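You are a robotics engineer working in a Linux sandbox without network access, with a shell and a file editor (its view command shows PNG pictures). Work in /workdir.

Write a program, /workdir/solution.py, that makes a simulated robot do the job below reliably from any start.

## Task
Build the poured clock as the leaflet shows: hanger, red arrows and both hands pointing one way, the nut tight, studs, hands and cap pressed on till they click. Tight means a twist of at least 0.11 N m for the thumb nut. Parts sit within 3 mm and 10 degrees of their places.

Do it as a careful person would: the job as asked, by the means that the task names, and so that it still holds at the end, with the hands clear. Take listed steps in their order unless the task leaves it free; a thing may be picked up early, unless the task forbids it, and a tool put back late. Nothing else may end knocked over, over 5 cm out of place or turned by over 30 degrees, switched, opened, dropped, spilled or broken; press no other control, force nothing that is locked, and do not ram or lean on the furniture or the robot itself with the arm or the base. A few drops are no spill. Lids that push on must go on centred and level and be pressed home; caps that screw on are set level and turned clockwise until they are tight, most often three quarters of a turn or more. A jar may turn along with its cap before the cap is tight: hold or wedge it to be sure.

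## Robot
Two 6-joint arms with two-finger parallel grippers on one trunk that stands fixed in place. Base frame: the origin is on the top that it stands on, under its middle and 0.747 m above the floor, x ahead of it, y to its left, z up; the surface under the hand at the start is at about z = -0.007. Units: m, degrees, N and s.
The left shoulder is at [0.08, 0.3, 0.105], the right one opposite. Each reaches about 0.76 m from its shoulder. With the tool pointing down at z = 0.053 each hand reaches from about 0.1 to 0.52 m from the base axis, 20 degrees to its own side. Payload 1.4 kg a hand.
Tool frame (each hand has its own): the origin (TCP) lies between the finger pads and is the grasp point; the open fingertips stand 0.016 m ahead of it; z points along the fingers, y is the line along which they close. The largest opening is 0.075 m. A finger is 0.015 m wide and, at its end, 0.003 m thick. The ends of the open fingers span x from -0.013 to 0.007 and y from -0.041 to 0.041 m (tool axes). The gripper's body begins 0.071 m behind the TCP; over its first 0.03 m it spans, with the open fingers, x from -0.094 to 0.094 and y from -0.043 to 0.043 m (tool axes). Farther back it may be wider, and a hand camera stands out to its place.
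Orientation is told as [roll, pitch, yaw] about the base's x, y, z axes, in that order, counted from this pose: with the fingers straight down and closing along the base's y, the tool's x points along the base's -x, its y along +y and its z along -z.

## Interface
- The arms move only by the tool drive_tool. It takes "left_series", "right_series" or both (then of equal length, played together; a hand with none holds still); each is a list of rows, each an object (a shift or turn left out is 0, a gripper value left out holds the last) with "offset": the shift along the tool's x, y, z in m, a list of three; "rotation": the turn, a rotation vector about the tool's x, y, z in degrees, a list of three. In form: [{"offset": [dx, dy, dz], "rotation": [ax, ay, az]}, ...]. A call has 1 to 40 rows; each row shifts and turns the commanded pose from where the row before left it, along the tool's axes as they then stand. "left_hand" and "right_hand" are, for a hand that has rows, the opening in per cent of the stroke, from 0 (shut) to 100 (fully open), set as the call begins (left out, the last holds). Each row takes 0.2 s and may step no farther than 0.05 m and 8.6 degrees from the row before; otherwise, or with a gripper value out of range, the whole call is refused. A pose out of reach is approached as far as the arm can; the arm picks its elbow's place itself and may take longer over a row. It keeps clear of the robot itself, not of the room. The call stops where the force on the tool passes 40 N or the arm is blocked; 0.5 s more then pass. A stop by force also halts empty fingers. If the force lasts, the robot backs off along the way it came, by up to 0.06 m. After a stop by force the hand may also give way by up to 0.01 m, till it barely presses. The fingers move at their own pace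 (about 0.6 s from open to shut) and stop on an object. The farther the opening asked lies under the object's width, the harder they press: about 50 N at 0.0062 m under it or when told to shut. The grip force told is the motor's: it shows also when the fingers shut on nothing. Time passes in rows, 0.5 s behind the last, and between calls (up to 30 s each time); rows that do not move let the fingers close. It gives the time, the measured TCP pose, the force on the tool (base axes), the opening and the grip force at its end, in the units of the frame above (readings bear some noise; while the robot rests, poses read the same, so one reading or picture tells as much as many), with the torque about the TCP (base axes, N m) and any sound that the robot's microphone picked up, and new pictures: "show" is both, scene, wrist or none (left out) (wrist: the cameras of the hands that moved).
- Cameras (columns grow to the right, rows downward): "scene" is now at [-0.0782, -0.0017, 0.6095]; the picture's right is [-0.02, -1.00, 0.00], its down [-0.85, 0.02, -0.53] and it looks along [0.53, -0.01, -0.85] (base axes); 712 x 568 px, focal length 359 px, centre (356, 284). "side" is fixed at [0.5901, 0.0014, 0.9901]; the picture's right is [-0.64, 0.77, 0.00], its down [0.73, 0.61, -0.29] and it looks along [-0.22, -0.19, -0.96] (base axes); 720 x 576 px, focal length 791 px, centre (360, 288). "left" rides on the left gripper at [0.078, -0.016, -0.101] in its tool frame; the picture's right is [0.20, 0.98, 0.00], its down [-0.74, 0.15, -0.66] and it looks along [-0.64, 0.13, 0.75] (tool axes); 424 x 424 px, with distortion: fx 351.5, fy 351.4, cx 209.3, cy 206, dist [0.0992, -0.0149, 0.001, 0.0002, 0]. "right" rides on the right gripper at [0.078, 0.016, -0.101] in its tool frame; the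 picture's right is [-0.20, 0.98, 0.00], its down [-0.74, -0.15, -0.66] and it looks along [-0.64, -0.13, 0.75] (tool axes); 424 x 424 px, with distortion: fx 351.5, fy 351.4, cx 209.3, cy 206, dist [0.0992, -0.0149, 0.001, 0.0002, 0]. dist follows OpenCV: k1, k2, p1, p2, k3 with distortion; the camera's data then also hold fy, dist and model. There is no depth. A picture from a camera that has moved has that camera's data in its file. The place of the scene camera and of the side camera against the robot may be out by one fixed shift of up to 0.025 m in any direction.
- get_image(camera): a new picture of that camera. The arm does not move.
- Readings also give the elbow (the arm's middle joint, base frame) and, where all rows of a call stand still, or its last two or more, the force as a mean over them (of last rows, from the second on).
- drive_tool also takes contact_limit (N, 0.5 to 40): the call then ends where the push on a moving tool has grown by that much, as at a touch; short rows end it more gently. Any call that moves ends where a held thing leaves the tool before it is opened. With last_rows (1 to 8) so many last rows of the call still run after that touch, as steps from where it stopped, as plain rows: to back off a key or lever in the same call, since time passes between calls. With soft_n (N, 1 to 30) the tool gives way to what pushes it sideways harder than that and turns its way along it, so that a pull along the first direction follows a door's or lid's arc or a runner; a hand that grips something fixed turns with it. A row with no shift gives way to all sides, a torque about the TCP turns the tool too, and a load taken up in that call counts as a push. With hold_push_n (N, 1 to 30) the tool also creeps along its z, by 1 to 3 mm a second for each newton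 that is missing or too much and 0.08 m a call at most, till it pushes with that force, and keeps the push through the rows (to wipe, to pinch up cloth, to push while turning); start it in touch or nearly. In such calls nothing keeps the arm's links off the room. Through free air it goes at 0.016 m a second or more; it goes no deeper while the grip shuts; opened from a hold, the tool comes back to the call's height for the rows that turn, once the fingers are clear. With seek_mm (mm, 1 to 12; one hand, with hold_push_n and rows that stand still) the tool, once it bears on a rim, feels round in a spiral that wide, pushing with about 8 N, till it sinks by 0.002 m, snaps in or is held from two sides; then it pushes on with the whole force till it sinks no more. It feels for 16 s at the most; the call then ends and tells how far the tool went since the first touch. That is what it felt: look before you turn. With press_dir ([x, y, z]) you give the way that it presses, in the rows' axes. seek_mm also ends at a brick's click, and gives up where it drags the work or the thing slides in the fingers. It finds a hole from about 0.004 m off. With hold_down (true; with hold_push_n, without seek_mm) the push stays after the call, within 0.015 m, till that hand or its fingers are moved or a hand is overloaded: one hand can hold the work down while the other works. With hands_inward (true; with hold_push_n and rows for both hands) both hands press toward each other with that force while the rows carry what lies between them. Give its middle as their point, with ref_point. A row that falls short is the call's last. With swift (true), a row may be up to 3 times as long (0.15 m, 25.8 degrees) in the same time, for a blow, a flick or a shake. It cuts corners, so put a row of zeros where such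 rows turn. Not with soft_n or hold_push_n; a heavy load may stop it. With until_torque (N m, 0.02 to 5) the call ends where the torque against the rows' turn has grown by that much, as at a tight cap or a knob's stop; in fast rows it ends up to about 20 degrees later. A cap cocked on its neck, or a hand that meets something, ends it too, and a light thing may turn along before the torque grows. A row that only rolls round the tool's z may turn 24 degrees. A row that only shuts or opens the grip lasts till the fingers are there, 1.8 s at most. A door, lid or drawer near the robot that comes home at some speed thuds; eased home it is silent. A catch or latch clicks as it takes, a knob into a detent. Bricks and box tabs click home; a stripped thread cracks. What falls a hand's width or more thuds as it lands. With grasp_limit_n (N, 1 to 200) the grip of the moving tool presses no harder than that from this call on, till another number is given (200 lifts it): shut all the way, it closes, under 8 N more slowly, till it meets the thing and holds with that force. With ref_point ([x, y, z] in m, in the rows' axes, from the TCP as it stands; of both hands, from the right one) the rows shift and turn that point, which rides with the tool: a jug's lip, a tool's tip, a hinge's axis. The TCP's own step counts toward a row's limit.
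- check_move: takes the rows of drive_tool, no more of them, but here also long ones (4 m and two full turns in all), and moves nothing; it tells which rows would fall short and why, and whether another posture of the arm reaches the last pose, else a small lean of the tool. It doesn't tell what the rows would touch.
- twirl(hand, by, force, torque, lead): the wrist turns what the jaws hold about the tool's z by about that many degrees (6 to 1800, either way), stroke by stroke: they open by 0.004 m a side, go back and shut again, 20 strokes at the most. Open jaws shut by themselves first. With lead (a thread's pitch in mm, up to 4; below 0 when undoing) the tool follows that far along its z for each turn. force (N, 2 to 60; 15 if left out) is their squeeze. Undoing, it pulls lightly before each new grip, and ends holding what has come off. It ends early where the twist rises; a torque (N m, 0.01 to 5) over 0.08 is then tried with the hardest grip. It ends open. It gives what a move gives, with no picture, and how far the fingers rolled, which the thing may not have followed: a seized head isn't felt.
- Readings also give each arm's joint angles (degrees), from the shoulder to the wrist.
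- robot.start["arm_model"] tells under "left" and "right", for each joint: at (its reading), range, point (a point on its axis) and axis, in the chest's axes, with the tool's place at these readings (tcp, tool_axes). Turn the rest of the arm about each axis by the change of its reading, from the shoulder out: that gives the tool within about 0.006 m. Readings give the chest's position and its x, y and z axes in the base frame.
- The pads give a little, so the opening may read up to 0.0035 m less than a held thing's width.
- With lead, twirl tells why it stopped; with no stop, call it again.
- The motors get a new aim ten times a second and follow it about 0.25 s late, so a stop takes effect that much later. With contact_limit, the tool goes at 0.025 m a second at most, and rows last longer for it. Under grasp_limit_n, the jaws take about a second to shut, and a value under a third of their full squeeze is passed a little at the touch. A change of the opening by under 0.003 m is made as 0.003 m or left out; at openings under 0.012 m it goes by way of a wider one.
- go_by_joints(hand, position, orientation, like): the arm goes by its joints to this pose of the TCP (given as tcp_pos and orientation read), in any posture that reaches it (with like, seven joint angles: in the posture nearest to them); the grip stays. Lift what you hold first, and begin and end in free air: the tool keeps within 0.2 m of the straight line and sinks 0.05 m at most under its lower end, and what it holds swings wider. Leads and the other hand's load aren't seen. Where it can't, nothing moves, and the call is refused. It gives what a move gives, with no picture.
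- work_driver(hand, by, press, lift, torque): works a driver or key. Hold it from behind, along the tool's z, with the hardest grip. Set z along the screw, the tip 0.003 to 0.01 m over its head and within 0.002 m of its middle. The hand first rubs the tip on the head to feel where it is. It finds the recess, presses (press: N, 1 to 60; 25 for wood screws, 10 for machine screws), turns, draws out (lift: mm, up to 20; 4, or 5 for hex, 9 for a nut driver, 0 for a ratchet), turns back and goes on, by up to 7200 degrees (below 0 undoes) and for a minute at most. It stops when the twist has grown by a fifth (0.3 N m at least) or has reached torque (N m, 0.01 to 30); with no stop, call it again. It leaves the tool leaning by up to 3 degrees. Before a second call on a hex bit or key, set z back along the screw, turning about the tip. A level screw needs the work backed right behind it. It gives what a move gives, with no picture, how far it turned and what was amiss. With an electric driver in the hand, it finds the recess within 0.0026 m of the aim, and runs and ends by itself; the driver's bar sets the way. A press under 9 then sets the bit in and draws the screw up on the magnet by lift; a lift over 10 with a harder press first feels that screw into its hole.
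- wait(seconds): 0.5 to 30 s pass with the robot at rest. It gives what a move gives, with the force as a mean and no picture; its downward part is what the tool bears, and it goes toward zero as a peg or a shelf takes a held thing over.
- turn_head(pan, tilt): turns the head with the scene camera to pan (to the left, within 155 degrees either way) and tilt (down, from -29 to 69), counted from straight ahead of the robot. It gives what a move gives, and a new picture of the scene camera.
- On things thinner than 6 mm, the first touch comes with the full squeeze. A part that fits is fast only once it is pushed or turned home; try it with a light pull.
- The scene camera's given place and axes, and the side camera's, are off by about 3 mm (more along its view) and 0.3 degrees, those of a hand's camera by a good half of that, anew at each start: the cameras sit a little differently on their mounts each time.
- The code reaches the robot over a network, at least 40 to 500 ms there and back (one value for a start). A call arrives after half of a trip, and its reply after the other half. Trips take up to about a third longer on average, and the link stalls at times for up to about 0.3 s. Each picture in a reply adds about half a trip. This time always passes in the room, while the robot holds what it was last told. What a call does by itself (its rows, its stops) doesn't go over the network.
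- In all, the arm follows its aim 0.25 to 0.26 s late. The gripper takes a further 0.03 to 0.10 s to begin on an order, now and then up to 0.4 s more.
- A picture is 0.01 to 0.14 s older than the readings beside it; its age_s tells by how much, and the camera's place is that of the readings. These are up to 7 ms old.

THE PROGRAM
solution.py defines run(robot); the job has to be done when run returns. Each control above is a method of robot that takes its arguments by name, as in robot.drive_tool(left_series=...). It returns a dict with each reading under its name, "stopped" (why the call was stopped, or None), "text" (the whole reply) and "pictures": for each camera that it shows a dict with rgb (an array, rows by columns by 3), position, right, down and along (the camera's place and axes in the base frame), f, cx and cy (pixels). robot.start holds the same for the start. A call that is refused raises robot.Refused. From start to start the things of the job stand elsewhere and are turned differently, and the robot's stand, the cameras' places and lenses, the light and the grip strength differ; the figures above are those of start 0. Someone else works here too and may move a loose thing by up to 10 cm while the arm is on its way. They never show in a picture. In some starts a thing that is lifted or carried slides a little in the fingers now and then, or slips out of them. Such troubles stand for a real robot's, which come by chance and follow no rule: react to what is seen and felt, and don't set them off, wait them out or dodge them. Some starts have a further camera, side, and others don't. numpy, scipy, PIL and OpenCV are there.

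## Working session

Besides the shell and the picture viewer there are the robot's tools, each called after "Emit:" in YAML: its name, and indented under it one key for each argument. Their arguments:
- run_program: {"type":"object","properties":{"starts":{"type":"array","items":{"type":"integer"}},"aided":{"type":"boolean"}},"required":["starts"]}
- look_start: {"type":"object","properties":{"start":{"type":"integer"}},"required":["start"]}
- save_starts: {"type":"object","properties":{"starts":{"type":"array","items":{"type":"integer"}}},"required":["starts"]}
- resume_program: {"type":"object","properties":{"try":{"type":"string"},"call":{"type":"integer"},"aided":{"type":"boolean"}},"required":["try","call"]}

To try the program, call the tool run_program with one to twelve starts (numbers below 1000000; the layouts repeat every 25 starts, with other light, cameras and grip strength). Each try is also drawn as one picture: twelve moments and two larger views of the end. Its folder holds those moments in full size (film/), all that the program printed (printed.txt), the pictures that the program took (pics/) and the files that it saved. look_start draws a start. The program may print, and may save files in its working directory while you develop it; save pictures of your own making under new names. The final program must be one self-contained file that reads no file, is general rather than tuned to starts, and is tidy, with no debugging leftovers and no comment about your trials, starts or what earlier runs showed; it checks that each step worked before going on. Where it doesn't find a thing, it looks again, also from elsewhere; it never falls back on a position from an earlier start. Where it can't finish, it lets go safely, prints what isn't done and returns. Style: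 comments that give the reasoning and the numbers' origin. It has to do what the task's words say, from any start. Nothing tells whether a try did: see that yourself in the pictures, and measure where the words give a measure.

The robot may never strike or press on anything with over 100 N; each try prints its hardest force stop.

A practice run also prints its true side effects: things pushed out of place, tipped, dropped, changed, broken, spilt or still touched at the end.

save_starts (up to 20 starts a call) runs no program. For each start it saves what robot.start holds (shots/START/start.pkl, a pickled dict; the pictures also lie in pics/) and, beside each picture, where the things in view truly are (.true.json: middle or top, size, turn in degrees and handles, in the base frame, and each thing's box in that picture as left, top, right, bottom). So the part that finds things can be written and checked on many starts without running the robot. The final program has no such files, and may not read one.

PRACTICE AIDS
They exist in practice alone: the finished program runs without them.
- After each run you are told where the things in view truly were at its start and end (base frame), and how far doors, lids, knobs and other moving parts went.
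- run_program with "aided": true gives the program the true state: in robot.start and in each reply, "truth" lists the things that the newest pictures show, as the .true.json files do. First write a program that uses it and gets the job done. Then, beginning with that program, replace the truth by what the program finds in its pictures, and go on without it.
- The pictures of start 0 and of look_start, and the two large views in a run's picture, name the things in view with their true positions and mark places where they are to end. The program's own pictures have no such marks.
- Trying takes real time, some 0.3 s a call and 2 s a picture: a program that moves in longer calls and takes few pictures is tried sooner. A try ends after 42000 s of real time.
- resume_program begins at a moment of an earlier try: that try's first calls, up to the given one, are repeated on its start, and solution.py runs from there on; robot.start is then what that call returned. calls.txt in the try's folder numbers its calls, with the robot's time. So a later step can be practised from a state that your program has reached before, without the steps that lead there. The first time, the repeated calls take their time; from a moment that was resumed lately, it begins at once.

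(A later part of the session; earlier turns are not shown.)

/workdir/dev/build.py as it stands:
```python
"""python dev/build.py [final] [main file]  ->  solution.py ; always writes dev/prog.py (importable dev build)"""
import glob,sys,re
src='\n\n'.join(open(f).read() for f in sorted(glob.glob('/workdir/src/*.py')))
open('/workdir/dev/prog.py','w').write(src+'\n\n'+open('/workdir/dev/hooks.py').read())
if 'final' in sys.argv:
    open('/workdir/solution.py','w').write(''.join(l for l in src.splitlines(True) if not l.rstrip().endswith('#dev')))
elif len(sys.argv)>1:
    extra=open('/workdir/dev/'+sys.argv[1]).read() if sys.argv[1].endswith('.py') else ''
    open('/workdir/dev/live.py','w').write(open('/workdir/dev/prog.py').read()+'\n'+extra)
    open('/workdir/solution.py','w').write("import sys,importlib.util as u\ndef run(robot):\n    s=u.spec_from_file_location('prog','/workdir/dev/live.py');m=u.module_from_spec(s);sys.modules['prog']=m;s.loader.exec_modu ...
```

```bash
cd /workdir; cat src/i_planning.py src/k_job.py
```

```text
# ------------------------------------------------------------------ choosing grips

# For each part: its width between the pads, and the height on it at which it is held.
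HOLDS = {"movement": (56, 10.5), "hanger": (22, -1.2), "rubber washer": (24, -0.3),
         "dial": (5, 2.5), "steel washer": (20, -1), "thumb nut": (22.5, 3), "stud": (12, 11),
         "hour hand": (15, 4.8), "minute hand": (15, 4.8), "cap": (12, 6), "board": (24, 14.5)}
TURNS = turn(Z, np.arange(0, 360, 10) * DEG)
REGRASP = 4                             # the cost of setting a part down to take it anew
ASKEW = np.sin(11 * DEG)                # pads that slant more don't square a part up
FAR = 655                               # from an arm's axis, where the usual grips grow unsure
MOST_PULL = 42                          # the board may end 50 mm out of place
RIM_WAY = 38                            # the fingers come at the dial's rim from this far
RIM_DROP = 9.5                          # and this far over it, to keep the lower one off the table


def gap_for(name):
    """The opening with which the fingers go round a part."""
    return HOLDS[name][0] + (27 if name == "dial" else 11)


def pinch(height, leans):
    """Tool poses that have a point of the z axis 3.5 mm inside the fingers' lowest corner."""
    point = np.zeros(np.shape(leans) + (6,))
    point[..., X], point[..., Z] = np.clip(1.5 + 3 * np.sin(2 * leans), -0.5, 4), FINGER[0, 0] - 3.5
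    tools = leaning(0, leans) @ twist(-point)
    tools[..., Z, 3] += height + 2 * np.cos(leans)
    return tools


def grips(name):
    """Tool poses in a part's axes, and their costs when turned about its axis by TURNS."""
    if name == "dial":
        # It is wider than the stroke, so it is pinched at its rim with the hand on its side.
        # Skewed by over 20 degrees, it has its hole at the very edge of the camera's view.
        skews, sides = grid((-20, 0, 20, 30), (-1, 1)).T
        tools = (shift(-68, 0, 2.5) @ leaning(-skews * sides * DEG, np.pi / 2)
                 @ turn(Z, sides * np.pi / 2))
        return tools, np.outer(((skews - 4) / 25) ** 2 + 7 * (skews > 20), np.ones(len(TURNS)))
    tools = pinch(HOLDS[name][1], np.r_[-40:40:4, 40:66:2] * DEG)
    ways = np.zeros(len(TURNS))
    if name in KNOBS:
        # One that has fallen over is taken and set down with the hand leaning opposite ways.
        # The fingertips' corners then have to stay within both its side and its end.
        leans = np.outer([-1, 1], np.r_[42:66:3, 70:125:10, 129:151:3, 165]).ravel() * DEG
        over = leaning(0, leans)
        corners = apply(over, np.array([[-4, 0, 16.5], [7, 0, 16.5]]))
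        over[:, X, 3] = np.sign(leans) * (5.2 - abs(corners[..., X]).max(1))
        over[:, Z, 3] = np.where(abs(leans) < 95 * DEG, HOLDS[name][1] - 4.5 - corners[..., Z].min(1),
                                 SHAPES[name].corners[:, Z].max() - 1 - corners[..., Z].max(1))
        return np.r_[tools, over], np.repeat([0, 2], [len(tools), len(over)])[:, None] + ways
    if name == "movement":
        ways[np.arange(len(TURNS)) % 9 > 0] = np.inf
    elif name == "hanger":              # by its edges, beside the hole or clear of the movement
        ways[1:] = np.inf
        places = [shift(y=y) @ TURNS[way] for y in (4, 41) for way in (9, 27)]
        return (np.concatenate([place @ tools for place in places]),
                np.repeat([0, 0, 1.5, 1.5], len(tools))[:, None] + ways)
    elif name.endswith("hand"):         # one finger would stand over the blade
        ways = 1.2 * (abs(TURNS[:, 0, 0]) > 0.6)
    return tools, np.tile(ways, (len(tools), 1))


def rim_tip(angle):
    return shift(-75) @ turn(Y, angle) @ shift(75, 0, RIM_DROP)


def attitudes(name, taking):
    """How a grip may be tipped against a part that lies free, with the costs."""
    if name == "dial":                  # so steep that the gripper's body clears the table
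        return [(rim_tip(angle), (2 * angle) ** 4) for angle in DEG * np.arange(13, 36, 3)]
    options, middle = [(np.eye(4), 0)], HOLDS[name][1]
    if taking and middle < 3.5:         # off its pedestal, the fingers can't reach below it
        options.append((shift(z=3.5 - middle), 14 if middle < -0.5 else 6))
    if taking and name in PRESSED + ("thumb nut",):
        # Rolled, the hand reaches farther, but may have to take the part anew.
        options += [(shift(z=middle + (angle / 32) ** 2) @ turn(X, angle * DEG) @ shift(z=-middle),
                     3 + (angle / 12) ** 2 + REGRASP * (abs(angle) > 8))
                    for angle in ((-8, 8) if name in KNOBS else np.r_[-44:-7:6, 8:45:6])]
    return options


def on_blade(part, tools):
    """Whether an open finger would stand on the blade of a clock hand."""
    if not part.name.endswith("hand"):
        return False
    x, y, z = np.moveaxis(apply(tools, finger_points(gap_for(part.name))[:24]), -1, 0)
    return ((abs(x) < 8) & (y > 6) & (z < 1.8)).any(-1)


def topples(lying):
    """A knob that is to lie on its side may be let go of on its edge; it settles by itself."""
    return [(inv(lying) @ shift(z=6 + abs(angle) / 10) @ turn(Y, angle * DEG) @ shift(z=-6) @ lying,
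             abs(angle) / 12) for angle in range(-24, 25, 12)]


class Station:
    """A place where a part is taken up or set down, turned by any of TURNS. The part has to
    go straight up or down below the height top, and is let go of under the height end;
    the hand makes for the height aim."""

    def __init__(self, parent, local, tips, top=0.0, end=1.2, aim=-2.0, lying=np.eye(4)):
        self.parent, self.local, self.lying = parent, local, lying
        self.top, self.end, self.aim = top, end, aim
        self.tips, self.tip_costs = (np.array(each) for each in zip(*tips))
        self.poses = local @ TURNS @ lying
        # The hand's heading for [way of the grip, turn of the part].
        steps = np.arange(len(TURNS))
        self.heading = (steps[:, None] * (lying[Z, Z] > 0.5) + steps) % len(TURNS)
        self.barred = np.zeros(len(TURNS))          # inf where the part can't lie so
        self.onward = np.zeros(len(TURNS))          # the cost of the rest of its way
        self.is_seat = False


class Planner(Finder):
    def awkwardness(self, arm, relief, tools, gap, lift, spare=3 * DEG):
        """Cost of working at these tool poses and up to lift over them; inf if impossible."""
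        flat = tools.reshape(-1, 4, 4)
        cost = np.full(len(flat), np.inf)
        # Where the camera or the gripper's back would be under the table, nothing else counts.
        backs = apply(flat, np.array([[100, 0, -90], [-93, 0, -71]]))[..., Z].min(1)
        some = np.flatnonzero(backs > self.table.pose[Z, 3])
        joints = arm.joints_at(np.array([flat[some], raised(flat[some], lift)]))
        room = np.minimum(joint_room(joints), np.nan_to_num(joints[..., 2]) - STRAIGHT).min(0)
        fine = room > spare
        if fine.any():
            flat, joints, room = flat[some[fine]], joints[0, fine], room[fine]
            crowding = relief.crowding(arm, flat, gap)
            cost[some[fine]] = (np.where(crowding >= BLOCKED, np.inf, 0.7 * crowding)
                                + 4 * np.exp((STRAIGHT - joints[:, 2]) / (16 * DEG))
                                + 2 * np.exp(-room / (5 * DEG)) + 0.1 * (joints[:, 4:] ** 2).sum(1)
                                + 2 * (1 + flat[:, Z, Z]))
        return cost.reshape(tools.shape[:-2])

    def station_costs(self, arm, relief, part, station, tools, spare=3 * DEG):
        """Costs of the grips at a station as [grip, heading, tip]."""
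        low = (station.end if station.top else 0) + 2.5 * (part is arm.held)
        tools = raised(station.parent.pose @ station.poses[:, None] @ station.tips
                       @ tools[:, None, None], low)
        gap = gap_for(part.name)
        cost = self.awkwardness(arm, relief, tools, gap, station.top + 10 - low, spare)
        if part.name == "dial":
            cost = np.maximum(cost, self.awkwardness(arm, relief, tools @ shift(z=-RIM_WAY),
                                                     gap, 20, spare))
        if station.is_seat and part.name in PRESSED:
            # To press, the soft wrist is aimed far inward, where the camera would meet the arm's foot.
            cost += np.interp(norm((tools @ arm.camera.local)[..., :2, 3] - arm.axis, axis=-1), (120, 190), (4, 0))
        return cost + station.tip_costs

    def station_of(self, part):
        """Where the part is now."""
        top = 50 if part.name == "dial" else 0 if part.root is part else 7
        on_movement = part.within(self.kit["movement"])[:3, 3]
        if part.name != "movement" and norm(on_movement[:2]) < 6:
            top = SHAFT[-1][1] - on_movement[Z]
        return Station(part, np.eye(4), attitudes(part.name, True), top, 0)

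    def free_spots(self, part):
        """Clear places on the table: between the arms, and in easy reach of each."""
        relief, floor = self.relief(self.arms[0], [part]), self.table.pose[Z, 3]
        room = Relief.CELL * cv2.distanceTransform(np.uint8(relief.heights[0] < floor + 1),
                                                   cv2.DIST_L2, 5)[::5, ::5]
        points = Relief.ORIGIN + 5 * Relief.CELL * np.argwhere(room >= 0)
        room = room.ravel() - norm(part.shape.corners[:, :2], axis=1).max()
        merit, spots = np.where(room > 15, np.minimum(room, 80), -np.inf), []
        for wish in [(280, 0)] * 2 + [(330, 330), (330, -330)] * 2:
            best = np.argmax(merit - 0.25 * norm(points - wish, axis=1))
            spots.append(points[best])
            merit[norm(points - points[best], axis=1) < 110] = -np.inf
        return spots

    def rests(self, part, seat):
        """Where the part can be set down on its way, to be taken with another grip or hand."""
        tips = attitudes(part.name, False)
        if part.name == "dial":
            return [Station(self.table, raised(self.kit["puck"].within(self.table), 35), tips, 0, 3)]
        if part.name == "hanger":       # it can't be taken off the table, and won't lie on a post
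            rest = Station(seat.parent, seat.local, tips, seat.top, seat.end, seat.aim)
            rest.barred[abs(TURNS[:, 0, :2]).max(1) < 0.9] = np.inf
            return [rest]
        if part.name.endswith("washer"):
            return [Station(self.kit["board"], shift(*ON_BOARD[part.name][:2], 18), tips, 7, 3, 0)]
        ways = resting_poses(part)[:1 if tilt_of(part.pose) < 0.7 and part.root.parent is self.table else 2]
        ways = [(ways[0], tips)] + [(lying, topples(lying)) for way in ways[1:]
                                    for lying in (way, way @ turn(Z, np.pi))]
        return [Station(self.table, shift(*spot), tips, lying=lying)
                for spot in self.free_spots(part) for lying, tips in ways]

    def plan(self, part, seats, detour=False):
        """The stations on the part's way with their onward costs, by value iteration, and
        the best first grip as its cost, its arm and its pose in the part's axes."""
        tools, own = grips(part.name)
        reliefs = [self.relief(arm, [part]) for arm in self.arms]

        def costs(station):             # [arm, grip, heading, tip]
            return np.array([self.station_costs(arm, relief, part, station, tools)
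                             for arm, relief in zip(self.arms, reliefs)])

        def carried():                  # [arm, grip, way]
            return own + np.min([(table + station.onward).min(-1)
                                 for station, table in tables.items()], 0)

        here = self.station_of(part)
        poses = TURNS[:, None] @ here.tips @ tools[:, None, None]
        first = costs(here) + np.where(on_blade(part, poses), np.inf, 0)
        tables = {seat: costs(seat).min(-1)[..., seat.heading] for seat in seats}
        if detour or (first + carried()[..., None]).min() > first.min() + REGRASP + 4:
            rests = self.rests(part, seats[0])
            for rest in rests:
                rest.onward[:] = np.inf
                tables[rest] = costs(rest).min(-1)[..., rest.heading]
            for _ in range(3):
                onward = REGRASP + carried()[..., None]
                for rest in rests:
                    rest.onward = rest.barred + (tables[rest] + onward).min((0, 1, 2))
        total = first + carried()[..., None]

        def likeness(pose):
            return np.exp(-(norm(poses[..., :3, :3] - pose[:3, :3], axis=(3, 4)) / 0.4) ** 2)

        for arm, tool in self.failed:
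            total[self.arms.index(arm)] += 3 * likeness(inv(part.pose) @ tool)
        for tries in range(200):        # near the robot, its own check has the last word
            side, grip, way, tip = np.unravel_index(total.argmin(), total.shape)
            arm, tool = self.arms[side], part.pose @ poses[grip, way, tip]
            if total.min() == np.inf or isinstance(part.parent, Arm):
                break
            self.make_way_for(arm)
            around = [shift(*step) for step in circle(12 if tries < 20 else 4, corners=4)] + [shift(z=11)]
            before = shift(z=-RIM_WAY * (part.name == "dial"))
            if arm.allows(arm.joints_at(np.r_[[tool @ before], around @ tool])):
                break
            if arm.opening > gap_for(part.name) + 4:    # the check goes by the present opening
                arm.set_opening(gap_for(part.name))
                continue
            total[side] += likeness(poses[grip, way, tip])
            total[side, grip, way, tip] = np.inf
        if total.min() == np.inf and len(tables) == len(seats):
            return self.plan(part, seats, detour=True)
        log("plan", part.name, self.arms[side].name, "lean", round(tilt_of(tools[grip] @ DOWN) / DEG), "way", way, "tip", tip, "cost", total.min().round(1), "pick", first.min().round(1), len(tables), "stations")  #dev
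        return list(tables), total.min(), arm, inv(part.pose) @ tool

    def plan_scoop(self, knob):
        """Far out, the camera looks so flatly that it tells a knob's distance poorly, and the
        hand may have to roll to reach it. So the knob is taken like a ball, however it lies, with
        the lower finger down at its foot. Gives the arm and the grip, if there is one."""
        rolls, leans = grid(np.arange(-45, 46, 3), np.arange(-42, 58, 3)).T * DEG
        middle = apply(knob.pose, np.array([[0, 0, 9 if knob.name == "stud" else 5]]))[0]
        tools = shift(*middle) @ turn(Z, np.c_[0:360:6] * DEG) @ turn(X, rolls) @ pinch(0, leans)
        gap, foot = gap_for(knob.name), apply(knob.pose, knob.shape.corners)[:, Z].min()
        rise = foot + 1.3 - apply(tools, finger_points(gap)[:12])[..., Z].min(-1)
        tools[..., Z, 3] += rise
        # The pads widen backward, so too far is better than too short.
        tools[..., :2, 3] += tools[..., :2, Z] * np.clip(1 - rise / 2, 1, 3)[..., None]
        own = (rolls / (12 * DEG)) ** 2 + rise + 3 * abs(tools[..., :3, Y] @ knob.pose[:3, Z])
        costs = np.array([own + self.awkwardness(arm, self.relief(arm, [knob]), tools, gap, 10)
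                          for arm in self.arms])
        side, way, tip = np.unravel_index(costs.argmin(), costs.shape)
        log("plan scoop", rolls[tip] / DEG, leans[tip] / DEG, rise[way, tip].round(1), costs.min().round(1))  #dev
        return costs.min() < np.inf and (self.arms[side], inv(knob.pose) @ tools[way, tip])

    def plan_pull(self, part):
        """The arm, its grip on the board's middle bar, and the clear way along the table that
        brings a part on the board nearest to it."""
        board = self.kit["board"]
        arm = min(self.arms, key=lambda arm: norm(part.pose[:2, 3] - arm.axis))
        inward = arm.axis - part.pose[:2, 3]
        others = self.relief(arm, [thing for thing in self.things if thing.root is board])
        top = apply(board.pose, at_height(grid(range(-90, 91, 10), range(-110, 111, 10)), 6))
        lengths, angles = grid(np.linspace(0, MOST_PULL, 6), np.arange(-60, 61, 15) * DEG).T
        ways = lengths[:, None] * turn(Z, angles + np.arctan2(inward[Y], inward[X]))[:, :3, X]
        touching = top[:, Z] < others.height(top + ways[:, None], 1)
        gains = lengths * np.cos(angles) * (touching <= touching[0]).all(1)
        way = ways[gains.argmax()]
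        grips = np.concatenate([shift(x, -30) @ TURNS[side] @ pinch(14.5, np.r_[-40:60:4] * DEG)
                                for x in (-60, -20, 20, 60) for side in (0, 18)])
        tools, gap = board.pose @ grips, gap_for(board.name)
        cost = (self.awkwardness(arm, self.relief(arm), tools, gap, 15)
                + self.awkwardness(arm, others, shift(*way) @ tools, gap, 15))
        log("plan pull", way, gains.max(), cost.min())  #dev
        return gains.max() > 10 and cost.min() < np.inf and (arm, grips[cost.argmin()], way)

    def choose_place(self, arm, stations):
        """The best station for the held part as it truly sits in the fingers, and the pose
        in the axes of the station's parent to which it is brought."""
        part = arm.held
        grip, relief = inv(part.within(arm)), self.relief(arm)
        ahead = -grip[:2, 3] if part.name == "dial" else [grip[Y, Y], -grip[X, Y]]
        way = round(np.arctan2(ahead[Y], ahead[X]) / (10 * DEG)) % len(TURNS)
        askew = part.name != "dial" and abs(grip[Z, Y]) > ASKEW
        best = np.inf, None, None
        for station in stations:
            if askew and station.is_seat:
                continue
            heading = station.heading[way]
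            cost = station.onward[:, None] + self.station_costs(
                arm, relief, part, station, (TURNS[-way] @ grip)[None], 0.3 * DEG)[0, heading]
            step, tip = np.unravel_index(cost.argmin(), cost.shape)
            if cost.min() < best[0]:
                best = (cost.min(), station,
                        station.poses[heading[step]] @ station.tips[tip] @ TURNS[-way])
        return best[1:]

    def seats(self, part):
        """Where the part belongs; a stud may go into any free hole."""
        z, *heights = SEATS[part.name]
        level = [(turn(Y, 10 * DEG * (part.name == "dial")), 0)]    # as tipped as its hole allows
        if part.name == "movement":
            seats = [Station(self.kit["holder"], shift(z=z), level, 6.2, *heights)]
        elif part.name == "stud":
            holes = [TURNS[k] @ shift(0, 60, z) for k in (0, 9, 18, 27)]
            taken = [stud.local[:2, 3] for stud in self.studs if stud in self.done]
            seats = [Station(self.kit["dial"], hole, level, 4.6, *heights) for hole in holes
                     if all(norm(hole[:2, 3] - other) > 10 for other in taken)]
        else:
            # Screwing the nut down drags these two clockwise by a few degrees.
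            ahead = turn(Z, {"hanger": 4, "dial": 3}.get(part.name, 0) * DEG)
            seats = [Station(self.kit["movement"], shift(z=z) @ ahead, level, SHAFT[-1][1] - z, *heights)]
        for seat in seats:
            seat.is_seat = True
            seat.onward[1:] = 0 if part.name in ROUND else np.inf
        return seats
# ------------------------------------------------------------------ the job

class Job(Handler):
    def is_home(self, part):
        """Whether the part sits in its seat, within about half of what the task allows."""
        for seat in self.seats(part):
            error = inv(seat.local) @ part.within(seat.parent)
            if part.name == "thumb nut":            # anywhere on the thread
                error[Z, 3] = max(error[Z, 3], 0)
            if (norm(error[:3, 3]) < 2 and tilt_of(error) < 6 * DEG and part.parent is seat.parent
                    and (part.name in ROUND + ("dial",) or abs(yaw_of(error)) < 4 * DEG)):
                return True
        return False

    def pick_up(self, part, seats):
        """Takes the part. Gives the stations of its way, or None if it has to be taken anew."""
        if abs(part.pose[Z, Z]) < 0.5:
            self.tell_ends(part)
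        stations, cost, arm, grip = self.plan(part, seats)
        awkward = cost == np.inf or part.name != "dial" and abs(grip[Z, Y]) > ASKEW
        if awkward and part.parent is self.kit["board"] and not self.pulled and (pull := self.plan_pull(part)):
            self.pull_board(*pull)
            return self.pick_up(part, seats)
        far = all(norm(part.middle[:2] - each.axis) > FAR - 100 * awkward for each in self.arms)
        if part.name in KNOBS and (far or cost == np.inf) and (scoop := self.plan_scoop(part)):
            (arm, grip), awkward = scoop, True
        elif cost == np.inf:
            raise Trouble(f"no hand can take the {part.name}")
        self.failed.append((arm, part.pose @ grip))
        (self.take_dial if part.name == "dial" else self.take)(part, arm, grip)
        self.failed.clear()
        log_truth(part), checkpoint(self, "held " + part.name)  #dev
        return None if awkward else stations

    def carry(self, part, regrasp):
        """Brings the part to its seat, or one station nearer to it. With regrasp, a part that
        is in a hand already is set down first."""
        seats = self.seats(part)
        if isinstance(part.parent, Arm):
            stations = None if regrasp else seats
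        else:
            stations = self.pick_up(part, seats)
        arm = part.parent
        station, local = self.choose_place(
            arm, stations or self.plan(part, seats, detour=True)[0][len(seats):])
        if not station:
            station, local = self.choose_place(arm, self.plan(part, seats, detour=True)[0])
        self.put(arm, station, local)
        if station.is_seat and part.name in PRESSED and part not in self.done:
            self.press_again(part, station)
        log_truth(part), checkpoint(self, "put " + part.name)  #dev

    def press_again(self, part, seat):
        """The grip in which the part came was too slanted or too deep to press it home."""
        _, cost, arm, grip = self.plan(part, [seat])
        if cost < np.inf:
            self.grasp(part, arm, raised(grip, 0.7))
            arm.clicked = False
            self.press(arm)
        if part not in self.done:
            raise Trouble(f"the {part.name} did not click")
        self.let_go(arm, seat)

    def note_fall(self, arm):
        """A part that has left the fingers is first looked for right below them."""
        part, arm.held, movement = arm.held, None, self.kit["movement"]
        print(f"the {part.name} has left the fingers")
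        pose, (parent, z) = upright(part.pose), self.support(part.pose[:3, 3], part)
        if part.name not in ("movement", "stud") and norm((pose - movement.pose)[:2, 3]) < 4:
            parent, z = movement, movement.pose[Z, 3] + SEATS[part.name][0] + 2.5   # on the shaft
        pose[Z, 3] = z
        part.put(parent, inv(parent.pose) @ pose, doubt(6, 0.3 + 2 * (parent is movement), 0.5, 10))

    def withdraw(self):
        """Gets the hands out of whatever they were doing."""
        for arm in self.arms:
            if arm.held and not self.holds(arm, arm.held):
                self.note_fall(arm)
            if not self.is_parked(arm):
                with contextlib.suppress(Stopped):
                    if not arm.held:
                        arm.set_opening(arm.opening + 12)
                        if abs(arm.pose[Z, Y]) > 0.7 and norm(self.kit["dial"].middle - arm.pose[:3, 3]) < 100:
                            self.back_out(arm)
                    self.rise(arm, 35)
                    arm.resync()
                if joint_room(arm.aim) < 6 * DEG:       # near its end a joint can hold the arm fast
                    arm.drive([np.clip(arm.aim, RANGES[0] + 10 * DEG, RANGES[1] - 10 * DEG)] * 3)
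                    arm.resync()

    def mount(self, part):
        troubles = 0
        for _ in range(14):
            try:
                if self.unsure:
                    self.withdraw()
                    self.locate(self.kit["holder"])
                    if not isinstance(part.parent, Arm) and part not in self.done:
                        self.locate(part)
                    self.unsure = False
                if part in self.done:
                    return
                if part.name in PRESSED or not self.is_home(part):
                    self.carry(part, regrasp=troubles % 3 == 2)
                    continue
                if part.name == "dial":
                    self.align_dial(-2 * DEG)
                elif part.name == "thumb nut":
                    self.tighten()
                self.done.append(part)
            except FAULTS as trouble:
                print(trouble)
                if not isinstance(trouble, Trouble): log(traceback.format_exc())  #dev
                log("TROUBLE", trouble)  #dev
                self.unsure, troubles = True, troubles + 1
                checkpoint(self, "trouble")  #dev
                if troubles > 6:
                    break
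                if troubles > DEV.patience: break  #dev
        raise Trouble(f"the {part.name} could not be put in its place")

    def clear_hands(self):
        """Sets down what a hand still holds, and takes both hands out of the way."""
        for arm in self.arms:
            with contextlib.suppress(*FAULTS):
                self.withdraw()
                if part := arm.held:
                    self.put(arm, *self.choose_place(arm, self.rests(part, self.seats(part)[0])))
            with contextlib.suppress(*FAULTS):
                if arm.held:
                    self.withdraw()
                    self.lay_aside(arm)
            with contextlib.suppress(*FAULTS):
                self.park(arm)

    def build(self):
        parts = [thing for name in SEATS for thing in self.things if thing.name == name]
        try:
            if self.kit["holder"].parent: self.survey = int  #dev
            for _ in range(3):
                try:
                    self.survey()
                    break
                except FAULTS as trouble:
                    print(trouble)
                    log("TROUBLE", traceback.format_exc())  #dev
                    self.withdraw()
            checkpoint(self, "surveyed")  #dev
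            for part in parts:
                if part.name == DEV.until: break  #dev
                self.unsure |= not part.parent
                self.mount(part)
        except FAULTS as trouble:
            if not isinstance(trouble, Trouble): log(traceback.format_exc())  #dev
            print(f"Stopping: {trouble}.")
        self.clear_hands()
        left = [part.name for part in parts if part not in self.done]
        print("Not done: " + ", ".join(left) if left else "The clock is built.")


def run(robot):
    Job(robot).build()
```

```bash
cd /workdir; cat src/j_handling.py
```

```text
# ------------------------------------------------------------------ taking and setting down

GRASP_TOLERANCE = (1.5, 1.5, 1.2)       # about the scatter with which the soft joints come to rest
PUSHES = (2, 8, 14, 20, 25, 29, 32)     # N; push fits take 5 to about 25
MOST_WRIST_TORQUE = 4500                # N mm; it winds the soft wrist up by 26 degrees
# The heights over their seats at which the small parts can catch.
LEDGES = {name: [top - SEATS[name][0] for _, top in SHAFT] for name in ON_BOARD} | {"stud": [4.4]}
TIGHT = 0.16                            # N m; the task asks for 0.11


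class Handler(Planner):
    def above(self, arm, tool, height):
        """The tool raised. At the end of the arm's reach it also comes nearer, close to the
        robot it goes ahead, and failing that it rises less."""
        inward = (arm.axis - tool[:2, 3]) / norm(arm.axis - tool[:2, 3])
        drifts = [*np.outer([0, 0.15, 0.3, 0.6], inward), (0.4, 0), (0.9, 0), -0.9 * inward]
        for share, drift in itertools.product((1, 0.7, 0.4), drifts):
            pose = shift(*np.multiply([*drift, share], height)) @ tool
            joints = arm.joints_at(pose)
            if (joint_room(joints) > DEG and self.walls.crowding(arm, pose[None], 0) < BLOCKED
                    and arm.allows(joints[None])):
                return pose
        return raised(tool, 10)

    def rise(self, arm, straight, more=22):
        clear = self.above(arm, arm.pose, straight + 4)
        arm.follow([*between(arm.pose, clear, 6), *between(clear, self.above(arm, clear, more), 9)],
                   False)

    def expect(self, arm, *things):
        """Looks, and makes sure of these things or of something that lies on them."""
        seen = self.look(arm)
        for thing in things:
            # On wood, a knob's outline may be too faint to fit.
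            if not (any(other is thing or other.rests_on(thing) for other in seen)
                    or thing.name in KNOBS and thing.parent in seen and self.last.cover(thing) > 30):
                raise Trouble(f"the {thing.name} is not seen where it should be")

    def close_in(self, arm, goal, tolerance):
        """Moves and looks until the tool is within the tolerance of goal(). The joints stick
        and slip, so each try is a new draw; the tolerance widens a little with each."""
        for attempt in range(7):
            arm.move(goal())
            self.look(arm)
            miss = goal()[:3, 3] - arm.pose[:3, 3]
            log("   miss", miss)  #dev
            if (abs(miss) < np.multiply(tolerance, 1 + 0.12 * attempt)).all():
                return
            if arm.leant:
                break
        if norm(miss) > 4:
            raise Trouble(f"the {arm.name} hand does not get to where it is sent")

    @staticmethod
    def holds(arm, part):
        """The pads give, so the opening reads up to 3.5 mm under the width."""
        return -4.2 < arm.opening - HOLDS[part.name][0] < 2.5

    def shut(self, arm, part, force=200):
        arm.set_opening(0, grasp_limit_n=15 if part.name == "rubber washer" else force)
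        if arm.opening > HOLDS[part.name][0]:
            arm.set_opening(0)
        if not self.holds(arm, part):
            raise Trouble(f"the fingers did not close on the {part.name}")

    def reach_round(self, part, arm, grip):
        top, gap = self.station_of(part).top, gap_for(part.name)
        self.travel(arm, self.above(arm, part.pose @ grip, max(30, top + 12)), gap + 8)
        self.expect(arm, part.parent if top > 7 else part)      # on the shaft, it stays put
        arm.move(raised(part.pose @ grip, 10), opening=gap)
        self.look(arm)
        self.close_in(arm, lambda: part.pose @ grip, GRASP_TOLERANCE)

    def grasp(self, part, arm, grip):
        self.reach_round(part, arm, grip)
        if rolled := abs((part.pose @ grip)[Z, Y]) > ASKEW:
            # Any higher, and the upper finger would miss; by a knob the lower one rides on the table.
            if part.name in KNOBS:
                arm.push(part.middle, [(0, 0, -1.2)] * 3)
            else:
                arm.follow([raised(part.pose @ grip, -3.5)], False)
        self.shut(arm, part, 15 if rolled or abs(grip[Z, Y]) > ASKEW else 200)
        if part.root is not part:
            part.root.loosen(doubt(0.3, 0, 0, 0.2))
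        # The closing pads push the part to their middle and turn its faces along theirs,
        # unless it jams askew, which keeps them farther apart.
        local = part.within(arm)
        across, middle = local[Y, :3], np.array([*grip[:2, 3] * (part.name == "hanger"),
                                                 max(0, HOLDS[part.name][1])])
        face = np.round(across) if part.name in ("movement", "hanger") else across * [1, 1, 0]
        if arm.opening > HOLDS[part.name][0] - 0.4:
            face = across
        part.hand_over(arm, shift(*middle - across * (local @ [*middle, 1])[Y])
                       @ twist([0, 0, 0, *np.cross(face / norm(face), across)]) @ shift(*-middle))
        part.loosen(doubt(0.4, 0.25, 1, 1))
        arm.held = part

    def take(self, part, arm, grip):
        top = self.station_of(part).top
        self.grasp(part, arm, grip)
        self.rise(arm, top)
        self.look(arm)
        log("   in hand", untwist(grip @ part.within(arm)) * [1, 1, 1, 57, 57, 57])  #dev

    def pull_board(self, arm, grip, way):
        """Slides the board along the table, slowly, as the clock hands lie loose on it."""
        board = self.kit["board"]
        self.reach_round(board, arm, grip)
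        self.shut(arm, board, 7)
        self.pulled, start = True, arm.pose
        arm.move(shift(*way) @ start, 2.5, free=False, opening=0, grasp_limit_n=25)
        board.hand_over(self.table, shift(*(inv(board.pose) @ (arm.pose - start))[:2, 3]))
        board.loosen(doubt(3, 0, 0, 3))
        arm.follow([arm.pose], False)           # else the arm would spring on as it lets go
        arm.set_opening(gap_for(board.name))
        self.rise(arm, 15)
        self.locate(board)

    @staticmethod
    def rocking(dial):
        """The dial's rim is taken with the hand pitched, and the closing fingers rock it up
        over the puck's far edge, 113 mm away. Gives the shift with which the hand follows."""
        normal = dial[:3, Z]
        sine = norm(normal[:2])
        return 113 * np.r_[normal[:2] / sine * (1 - normal[Z]), sine] - RIM_DROP * normal

    def take_dial(self, dial, arm, grip):
        self.travel(arm, dial.pose @ grip @ shift(z=-RIM_WAY), gap_for("dial"))
        self.expect(arm, dial)
        self.close_in(arm, lambda: dial.pose @ grip @ shift(z=10 - RIM_WAY), 2)
        self.close_in(arm, lambda: dial.pose @ grip, 1.8)
        normal = grip[:3, Y] * np.sign(grip[Z, Y])
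        ahead = turn(Z, np.arctan2(normal[Y], normal[X]))
        dial.put(arm, inv(grip) @ ahead @ rim_tip(np.arccos(normal[Z])) @ inv(ahead), doubt(3, 0.7, 1, 2.5))
        arm.held = dial
        half = shift(*self.rocking(dial.pose) / 2)
        start = arm.pose
        arm.move(half @ start, 10, opening=14)
        arm.move(half @ half @ start, 10, opening=0, grasp_limit_n=200)     # before it can slide off
        self.shut(arm, dial)
        self.kit["puck"].loosen(doubt(2))
        self.rise(arm, 0)
        self.look(arm)

    def lower(self, arm, station, place):
        """Feeds the held part down to place(). The holes have tenths of a millimetre to spare,
        less than the arm can aim; so a part that catches is eased in, or lifted and set again."""
        part, bias = arm.held, np.zeros(3)

        def tool(height):
            return shift(*bias) @ raised(place(), height) @ inv(part.within(arm))

        def offset():
            self.look(arm)
            log("   off", (part.pose - place())[:3, 3])  #dev
            return (part.pose - place())[:3, 3]

        self.close_in(arm, lambda: tool(station.top + 5), (1.2, 1.2, 2.5))
        off, caught = (part.pose - place())[:3, 3], False
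        for _ in range(16):
            target = max(station.aim, off[Z] - (6 if caught else 9))
            heights = np.arange(target, max(off[Z], target + 1) + 4 * caught, 2.5)[::-1]
            if caught:
                heights = [off[Z] + 5] * 2 + [*heights]
            arm.follow([tool(height) for height in heights], False)
            off = offset()
            bias = np.clip(bias - 0.3 * off * [1, 1, 0], -2.5, 2.5)
            caught, ledge = off[Z] > target + 3, off[Z]
            # If it looks centred, the error lies along the line of sight.
            sight = (part.pose - arm.camera.pose)[:3, 3]
            ways = [sight, -sight] if norm(off[:2]) < 0.8 else [-off, off] if norm(off[:2]) < 2 else [-off]
            for way in ways:
                if caught and off[Z] > station.end and not arm.clicked:
                    self.ease_in(arm, np.arctan2(way[Y], way[X]))
                    log("   off ~")  #dev
                    off = offset()
                    caught = off[Z] > ledge - 1.5
            sunk = part.name == "stud" and ledge > max(target + 5, off[Z] + 2.3)    # past its one edge
            if off[Z] <= station.end and target < station.aim + 2 or sunk or arm.clicked:
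                if norm(off[:2]) > (4 if part.name in KNOBS + ("movement",) else 8):
                    raise Trouble(f"the {part.name} went down beside its place")
                return
            # A picture tells little of a small part's distance; the edge that it rests on does.
            miss = min(np.subtract(LEDGES.get(part.name, [99]), off[Z]), key=abs)
            if caught and station.is_seat and abs(miss) < 2.8:
                part.hand_over(arm, inv(part.pose) @ shift(*miss * sight[Z] * sight / (sight @ sight)) @ part.pose)
                log("   off ledge", round(miss, 1))  #dev
        raise Trouble(f"the {part.name} does not go into its place")

    def set_down(self, arm, local):
        """Lowers the held part until the table holds the arm back; a picture of the bare top
        does not tell its height."""
        part = arm.held

        def tool(height):
            return raised(self.table.pose @ local, height) @ inv(part.within(arm))

        self.close_in(arm, lambda: tool(8), 3)
        for height in range(1, -16, -3):
            arm.follow([tool(height)], False)
            if arm.pose[Z, 3] > tool(height)[Z, 3] + 4:
                pose, slopes = part.seen_from(self.table)
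                log("   touch", round(pose[Z, 3] - local[Z, 3], 1))  #dev
                self.belief.update(pose[Z:3, :3] @ slopes[:3], (local - pose)[Z:3, 3])
                return arm.follow([raised(arm.pose, -1.5)], False)
        raise Trouble(f"the {part.name} does not meet the table")

    def lay_aside(self, arm):
        """Lays the held part on a clear spot, just as it hangs from the fingers. These point
        down, or for the dial nearly ahead."""
        part, spot = arm.held, self.free_spots(arm.held)[2 + (arm.side < 0)]
        tool = DOWN
        if part.name == "dial":
            tool = leaning(0, 65 * DEG) @ turn(Z, np.pi / 2 * np.sign(part.within(arm)[Y, Z]))
        lowest = apply(tool, np.r_[arm.load, finger_points(arm.opening) + [0, 0, 2]])[:, Z].min()
        middle = apply(tool, arm.load).mean(0)
        tool = self.table.pose @ shift(*spot - middle[:2], -lowest) @ tool
        self.travel(arm, raised(tool, 30))
        self.set_down(arm, inv(self.table.pose) @ tool @ part.within(arm))
        arm.held = None
        part.hand_over(self.table)
        arm.set_opening(gap_for(part.name))
        self.rise(arm, 30)

    @staticmethod
    def ease_in(arm, heading):
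        """Slides a part over the edge it has caught on, tipped so that one side dips in and
        stops it at the right place, and levels it there. A peg dips its front, a ring its back."""
        part = arm.held
        if part.name == "movement":             # corner first
            corner = yaw_of(part.pose) + np.pi / 4
            heading = corner + np.pi / 2 * round((heading - corner) / (np.pi / 2))
        ahead, across = turn(Z, heading)[:3, :2].T
        tip = (4 if part.name in ("movement", "stud") else -4) * DEG
        force, tipped, twisted = np.array([[0, 0.7, 1.4, 1.8, 1.8, 1.4, 1.2, 1.2, 1.2, 1.2, 0.5, 0],
                                           [0.6, 1, 1, 1, 1, 0.5, 0, 0, 0, 0, 0, 0],
                                           [0, 0, 0, 0, 0, 2, 2, 0.7, -0.7, -2, 0, 0]])[..., None]
        arm.push(part.pose[:3, 3], force * ahead - [0, 0, 4], tipped * tip * across + twisted * [0, 0, DEG])

    def press(self, arm):
        """Pushes the held part down with a slight wobble, ever harder, until it clicks."""
        wobble = 1.2 * DEG * np.array([[1, 0, 0], [0, 1, 0], [-1, 0, 0], [0, -1, 0], [0, 0, 0]])
        point, start, force = arm.held.pose[:3, 3], arm.joints, 2
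        # The studs' holes lie outside the holder's posts, so the clock would tip. A push toward
        # the middle sets the movement against the far bracket, where friction then locks it.
        inward = 3.5 / 60 * (self.kit["dial"].pose[:3, 3] - point) * [1, 1, 0]
        lever = norm((link_poses(arm.side, start)[3][:3, 3] - point)[:2])
        with contextlib.suppress(Stopped):
            for harder in PUSHES:
                if not arm.clicked and harder * lever < MOST_WRIST_TORQUE:
                    forces = inward - np.outer(np.linspace(force, harder, 5), [0, 0, 1])
                    arm.push(point, forces, wobble, start)
                    force = harder
        log("   press", force, arm.clicked, round(lever))  #dev
        arm.drive(np.linspace(arm.aim, start, 5)[1:])
        if arm.clicked:
            self.done.append(arm.held)

    def put(self, arm, station, local):
        part = arm.held
        if not station:
            self.lay_aside(arm)
            raise Trouble(f"the {part.name} suits no place as it was held")
        if part.name == "dial" and not station.is_seat:
            local = shift(*self.rocking(local)) @ local

        def place():
            return station.parent.pose @ local

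        self.travel(arm, self.above(arm, raised(place(), station.top + 6) @ inv(part.within(arm)), 14))
        self.expect(arm, *[] if station.parent is self.table else [station.parent.root])
        arm.clicked = False
        if station.parent is self.table and part.name != "dial":
            self.set_down(arm, local)
        else:
            self.lower(arm, station, place)
        if station.is_seat and part.name in PRESSED:
            self.press(arm)
        self.let_go(arm, station)

    def let_go(self, arm, station):
        part, arm.held = arm.held, None
        part.hand_over(station.parent)
        if part.name != "dial":
            arm.set_opening(gap_for(part.name) + 2)
            self.rise(arm, station.top, 28)
        else:
            if station.is_seat:
                arm.set_opening(29)     # the lower finger just clears the holder's posts
            else:
                # The soft wrist gives way first, so the dial is level before it can slide off.
                arm.move(shift(*-self.rocking(part.pose)) @ arm.pose, 8, free=False)
                arm.set_opening(13)
                arm.set_opening(gap_for("dial"))
            self.back_out(arm)
            self.rise(arm, 0, 50)
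        self.settle(part, station, arm)

    @staticmethod
    def back_out(arm):
        """Draws the lower finger from under the dial; if it rose, it would lever the clock up."""
        arm.move(shift(*-RIM_WAY * arm.pose[:2, Z] / norm(arm.pose[:2, Z]), -1) @ arm.pose, 6, free=False)

    def settle(self, part, station, arm):
        """Finds where a part that was let go of has come to rest: in place, or caught over it."""
        spin = turn(Z, yaw_of(inv(station.local) @ part.local @ inv(station.lying)))
        yaw = 0 if part.name in ROUND and station.is_seat else 3
        caught = station.parent, part.local, doubt(1, 2, 3, yaw)
        part.put(station.parent, station.local @ spin @ station.lying,
                 doubt(0.35 if station.top else 2, 0.3, 0.3, yaw, station.lying))
        part.root.loosen(doubt(0.3, 0, 0, 0.2, part.root.local))
        if station.is_seat and part.name.endswith("washer"):
            self.look(arm)              # it was seen going down round the shaft, and can't leave it
        elif part.name in KNOBS and not station.is_seat:
            self.locate(part)
        elif not self.confirm(part, arm):
            if not (self.last and self.try_poses(self.last, part, [caught])[0] > 0):
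                raise Trouble(f"the {part.name} is not seen where it was set down")

    def strokes(self, point, opening, without):
        """The arm that can turn farthest about the vertical through a point, and its tool's
        poses about that point, counter-clockwise and 8 degrees apart."""
        best = 0, None, None
        for arm in self.arms:
            relief = self.relief(arm, without)
            for lean in (0, 10, -10, 20, 30, 40):
                tools = turn(Z, np.arange(0, 720, 8) * DEG) @ pinch(1.5, lean * DEG)
                cost = self.awkwardness(arm, relief, shift(*point) @ tools, opening, 8)
                ends = np.flatnonzero(np.isinf(cost))
                for first, last in zip(ends + 1, ends[1:]):
                    merit = (1 / (1 + 0.1 * cost[first:last])).sum()
                    if last - first > 3 and merit > best[0]:
                        best = merit, arm, tools[first:last]
        if not best[0]:
            raise Trouble("no hand can turn there")
        return best[1:]

    def align_dial(self, least):
        """Turns the loose dial on the shaft with the open fingertips, unless its arrow is
        between that angle and 6 degrees counter-clockwise of the movement's. Gives the angle."""
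        dial, movement = self.kit["dial"], self.kit["movement"]
        for attempt in range(4):
            angle = yaw_of(dial.within(movement))
            log("   spin", round(angle / DEG, 1)), log_truth(dial)  #dev
            if least < angle < 6 * DEG:
                break
            arm, tools = self.strokes(raised(dial.pose, 5)[:3, 3], 72, [dial])
            span = 8 * DEG * (len(tools) - 2)
            # The fingers slip a little, so each try goes farther.
            swing = np.clip(2 * DEG - angle - np.sign(angle) * (1 + 2 * attempt) * DEG, -span, span)
            first = turn(Z, -swing / 2) @ tools[len(tools) // 2]

            def tool(height=5):
                return shift(*raised(dial.pose, 5 + height)[:3, 3]) @ first

            self.travel(arm, self.above(arm, tool(0), 45), 72)
            self.expect(arm, dial)
            self.close_in(arm, tool, (1.5, 1.5, 2.5))
            arm.move(tool(-3), 3)
            top, force = raised(dial.pose, 5)[:3, 3], [0, 0, -7]
            arm.push(top, np.outer([0.5, 1, 1], force))         # now both fingers bear
            angles = np.r_[np.linspace(0, swing, 3 + int(abs(swing) / (6 * DEG))), [swing] * 3]
            shares = [1] * (len(angles) - 2) + [0.5, 0]
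            arm.push(top, np.outer(shares, force), np.outer(angles, [0, 0, 1]))
            dial.hand_over(dial.parent, turn(Z, 0.7 * swing))
            dial.loosen(doubt(yaw=5))
            self.rise(arm, 30)
            if not self.confirm(dial):
                raise Trouble("the dial's arrow is not seen")
        if abs(angle := yaw_of(dial.within(movement))) > 7 * DEG:
            raise Trouble("the dial does not follow the fingers")
        return angle

    def tighten(self):
        """Screws the nut down in strokes about the true vertical, until two strokes in a row
        end on its torque. It has 6 mm to go with a pitch of 1 mm."""
        nut, movement, dial = (self.kit[name] for name in ("thumb nut", "movement", "dial"))
        gap = gap_for(nut.name)
        arm, tools = self.strokes(raised(movement.pose, NUT_DOWN + 3.5)[:3, 3], gap, [nut])
        turned, stops, back, limit = 0, 0, None, -4.5 * DEG

        def grips(height):
            return shift(*raised(nut.pose, 3.5 + height)[:3, 3]) @ tools

        while turned < 12 * 360:
            if back is None:
                self.travel(arm, self.above(arm, grips(0)[-1], 35), gap)
            else:
                arm.follow([*between(arm.pose, grips(6)[back]), *grips(6)[back:]], False)
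            self.expect(arm, movement.root)
            drift, height = yaw_of(dial.within(movement)), nut.within(movement)[Z, 3] - NUT_DOWN
            log("   stroke", turned, stops, f"height {height:.1f} drift {drift / DEG:.1f}"), log_truth(nut, dial)  #dev
            if stops >= 2 and height < 1.5:
                return self.rise(arm, 30)
            if drift < limit and not stops and height > 0.5:    # the loose dial creeps along
                self.rise(arm, 30)
                limit = min(limit, self.align_dial(-2 * DEG) - DEG)
                turned, back = turned + 200, None
                continue
            self.close_in(arm, lambda: grips(0)[-1], (1.5, 1.5, 1.5))
            self.shut(arm, nut, 7)      # slowly: a jerk would turn the movement under the dial
            arm.drive([arm.aim], 0, grasp_limit_n=200)
            # A light push starts the thread; near the end short rows keep the stop gentle.
            way = grips(-4 if height > 4.5 else -2.5)[::-1]
            if height < 1.5:
                way = np.concatenate([between(*ends, turn_step=4.5 * DEG) for ends in zip(way, way[1:])])
            try:
                arm.follow(way, False, until_torque=TIGHT)
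                stops = 0
            except Stopped as stop:
                stops += "torque" in str(stop)
            arm.set_opening(gap)
            back = norm(tools[:, :3, :3] - arm.pose[:3, :3], axis=(1, 2)).argmin()
            angle = 8 * (len(tools) - 1 - back)
            turned += max(angle, 100)
            nut.hand_over(movement, shift(z=-np.clip(height, 0, angle / 360)))
            nut.loosen(doubt(0.05, 0.3))
            dial.loosen(doubt(0.1, 0, 0, 1))
            movement.loosen(doubt(0.3))
        raise Trouble("the thumb nut does not get tight")
```

```bash
cd /workdir/dev; rm -f resume.txt; python build.py run; cat ../solution.py; cat hooks.py | head -80
```

```text
import sys,importlib.util as u
def run(robot):
    s=u.spec_from_file_location('prog','/workdir/dev/live.py');m=u.module_from_spec(s);sys.modules['prog']=m;s.loader.exec_module(m);m.dev_run(robot)
# ---- dev hooks
import pickle,os,time,json,traceback,sys
np.set_printoptions(suppress=True,linewidth=200,precision=2)
cv2.setNumThreads(1)
class DEV: out=None;save=False;npic=0;last=None;ov=None;truth={};robot=None;line='';patience=3;F=12;until=None;t0=time.time()
def log(*a):
    flush_picture()
    if DEV.out: print(*a,file=DEV.out,flush=True)
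def flush_picture():
    if DEV.line and DEV.out: print(f'   p{DEV.npic}:'+DEV.line,file=DEV.out,flush=True)
    if DEV.line and DEV.save and DEV.ov is not None: cv2.imwrite(f'ov/{DEV.npic:03d}.jpg',DEV.ov,[cv2.IMWRITE_JPEG_QUALITY,88])
    DEV.line=''
def log_picture(world,picture):
    if picture is DEV.last: return
    flush_picture();DEV.last=picture;DEV.npic+=1;DEV.line=' '
    DEV.ov=cv2.resize(picture.rgb[...,::-1],None,fx=2,fy=2,interpolation=cv2.INTER_CUBIC)
    if DEV.save:
        os.makedirs('ov',exist_ok=True);arm=[a for a in world.arms if a.camera is picture.camera]
        pickle.dump((world,arm[0] if arm else None,DEV.robot.data[id(picture.rgb)]),open(f'ov/{DEV.npic:03d}.pkl','wb'))
def log_fit(picture,outline,share,colour,merit,mean,cov):
    t=outline.thing;d=t.belief.mean-mean;s=np.sqrt(np.diag(cov))+1e-9;m=np.sqrt(abs((d/s)@np.linalg.solve(cov/np.outer(s,s)+1e-9*np.eye(len(d)),d/s)))
    DEV.line+=f" {t.name[:4]}{'' if merit else '!'}({len(outline.edges)} {share:.2f} {colour:.1f} m{m:.1f})"
    if DEV.ov is not None and picture is DEV.last:
        for u in outline.trace(t.within(picture.camera))[0]:
            if abs(u).max()<2000: cv2.circle(DEV.ov,tuple(np.round(((u+.5)*2-.5)*16).astype(int)),13,(0,255,0) if merit else (255,0,255),-1,cv2.LINE_AA,4)
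def extras(r): return {k:v for k,v in r.items() if not k.startswith(('left_','right_','chest','head','left j','right j')) and k not in('stopped','text','time','truth','pictures')}
def log_move(arm,n,options,r):
    if DEV.save:
        with open('moves.pkl','ab') as f: pickle.dump(dict(n=DEV.robot.n,rows=n,side=arm.side,aim=arm.aim,slack=arm.slack,cmd=joints_for(arm.side,arm.command),q=arm.joints,F=r[arm.name+'_ft_force'],T=r[arm.name+'_wrist_torque'],trim=arm.trim,t=r['time'],stopped=r['stopped']),f)
    o={k:v for k,v in options.items() if k!='show'}
    log(f"  c{DEV.robot.n} {arm.name[0]} {n}r at",arm.pose[:3,3].round(1),'lag',(arm.command[:3,3]-arm.reading[:3,3]).round(1),'F',np.array(r[arm.name+'_ft_force']).round(0),f'op {arm.opening:.1f}',o or '',r['stopped'] or '',extras(r) or '')
class Proxy:
    def __init__(s,r): s.r=r;s.start=r.start;s.Refused=r.Refused;s.n=0;s.data={};s.note(r.start)
    def __reduce__(s): return (the_robot,())
    def note(s,r):
        for p in (r.get('pictures') or {}).values(): s.data[id(p['rgb'])]=p
        while len(s.data)>12: s.data.pop(next(iter(s.data)))
        if r.get('truth'): DEV.truth=r['truth']
    def __getattr__(s,k):
        f=getattr(s.r,k)
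        def g(**a):
            s.n+=1;r=f(**a);s.note(r);return r
        return g
def the_robot(): return DEV.robot
def log_truth(*things):
    for t in things:
        c=[o for o in DEV.truth if o['name'].endswith(t.name)]
        if c:
            p=apply(t.pose,(t.shape.corners.min(0)+t.shape.corners.max(0))[None]/2)[0];o=min(c,key=lambda o:norm(np.array(o['centre'])*1e3-p))
            log('   TRUE',t.name,np.array(o['centre'])*1e3,'z',np.array(o['foot_top_z'])*1e3,'yaw',o['yaw'],'tilt',o.get('tilt'),'| est',p.round(1),f'yaw {yaw_of(t.pose)/DEG:.1f} tilt {tilt_of(t.pose)/DEG:.1f}')
def checkpoint(job,tag):
    log(f'== {tag} call {DEV.robot.n} real {time.time()-DEV.t0:.0f}s cpu {time.process_time():.0f}s')
    os.makedirs('ck',exist_ok=True);pickle.dump((job,DEV.npic),open(f'ck/{DEV.robot.n}.pkl','wb'))
def upgrade(job):
    for t in job.things: t.shape=SHAPES[t.name]
    job.__dict__.setdefault('pulled',False);job.__dict__.setdefault('sought',None)
    for o in [job]+job.arms: o.robot=DEV.robot
    if not hasattr(job,'walls'): job.walls=Relief(-np.inf);job.walls.heights[:,job.beyond_walls]=2000
    return job
Relief.__getstate__=lambda s:np.packbits(s.heights>1000)
Relief.__setstate__=lambda s,b:setattr(s,'heights',np.float32(np.where(np.unpackbits(b).reshape(3,*Relief.SIZE),2000,-np.inf)))
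def dev_run(robot):
    DEV.robot=Proxy(robot);DEV.out=open('log.txt','w');DEV.save=True;job=None
    if robot.start.get('time',1)>0.5:
        import types;sys.modules['ck']=types.SimpleNamespace(NoRobot=type('N',(),{}))
        tr,n=open('/workdir/dev/resume.txt').read().split();DEV.robot.n=int(n);job,DEV.npic=pickle.load(open(f'/workdir/runs/{tr}/ck/{n}.pkl','rb'))
        upgrade(job)
    try: main(DEV.robot,job)
    except Exception: log(traceback.format_exc());print("CRASH",traceback.format_exc()[-100:])
    log('end',DEV.robot.n,'calls',DEV.npic,'pictures',f'real {time.time()-DEV.t0:.0f}s cpu {time.process_time():.0f}s')
def main(robot,job):
    (job or Job(robot)).build()
Job.__getstate__=lambda s:{**s.__dict__,'last':None}
Thing.__getstate__=lambda s:{**s.__dict__,'shape':None}
```

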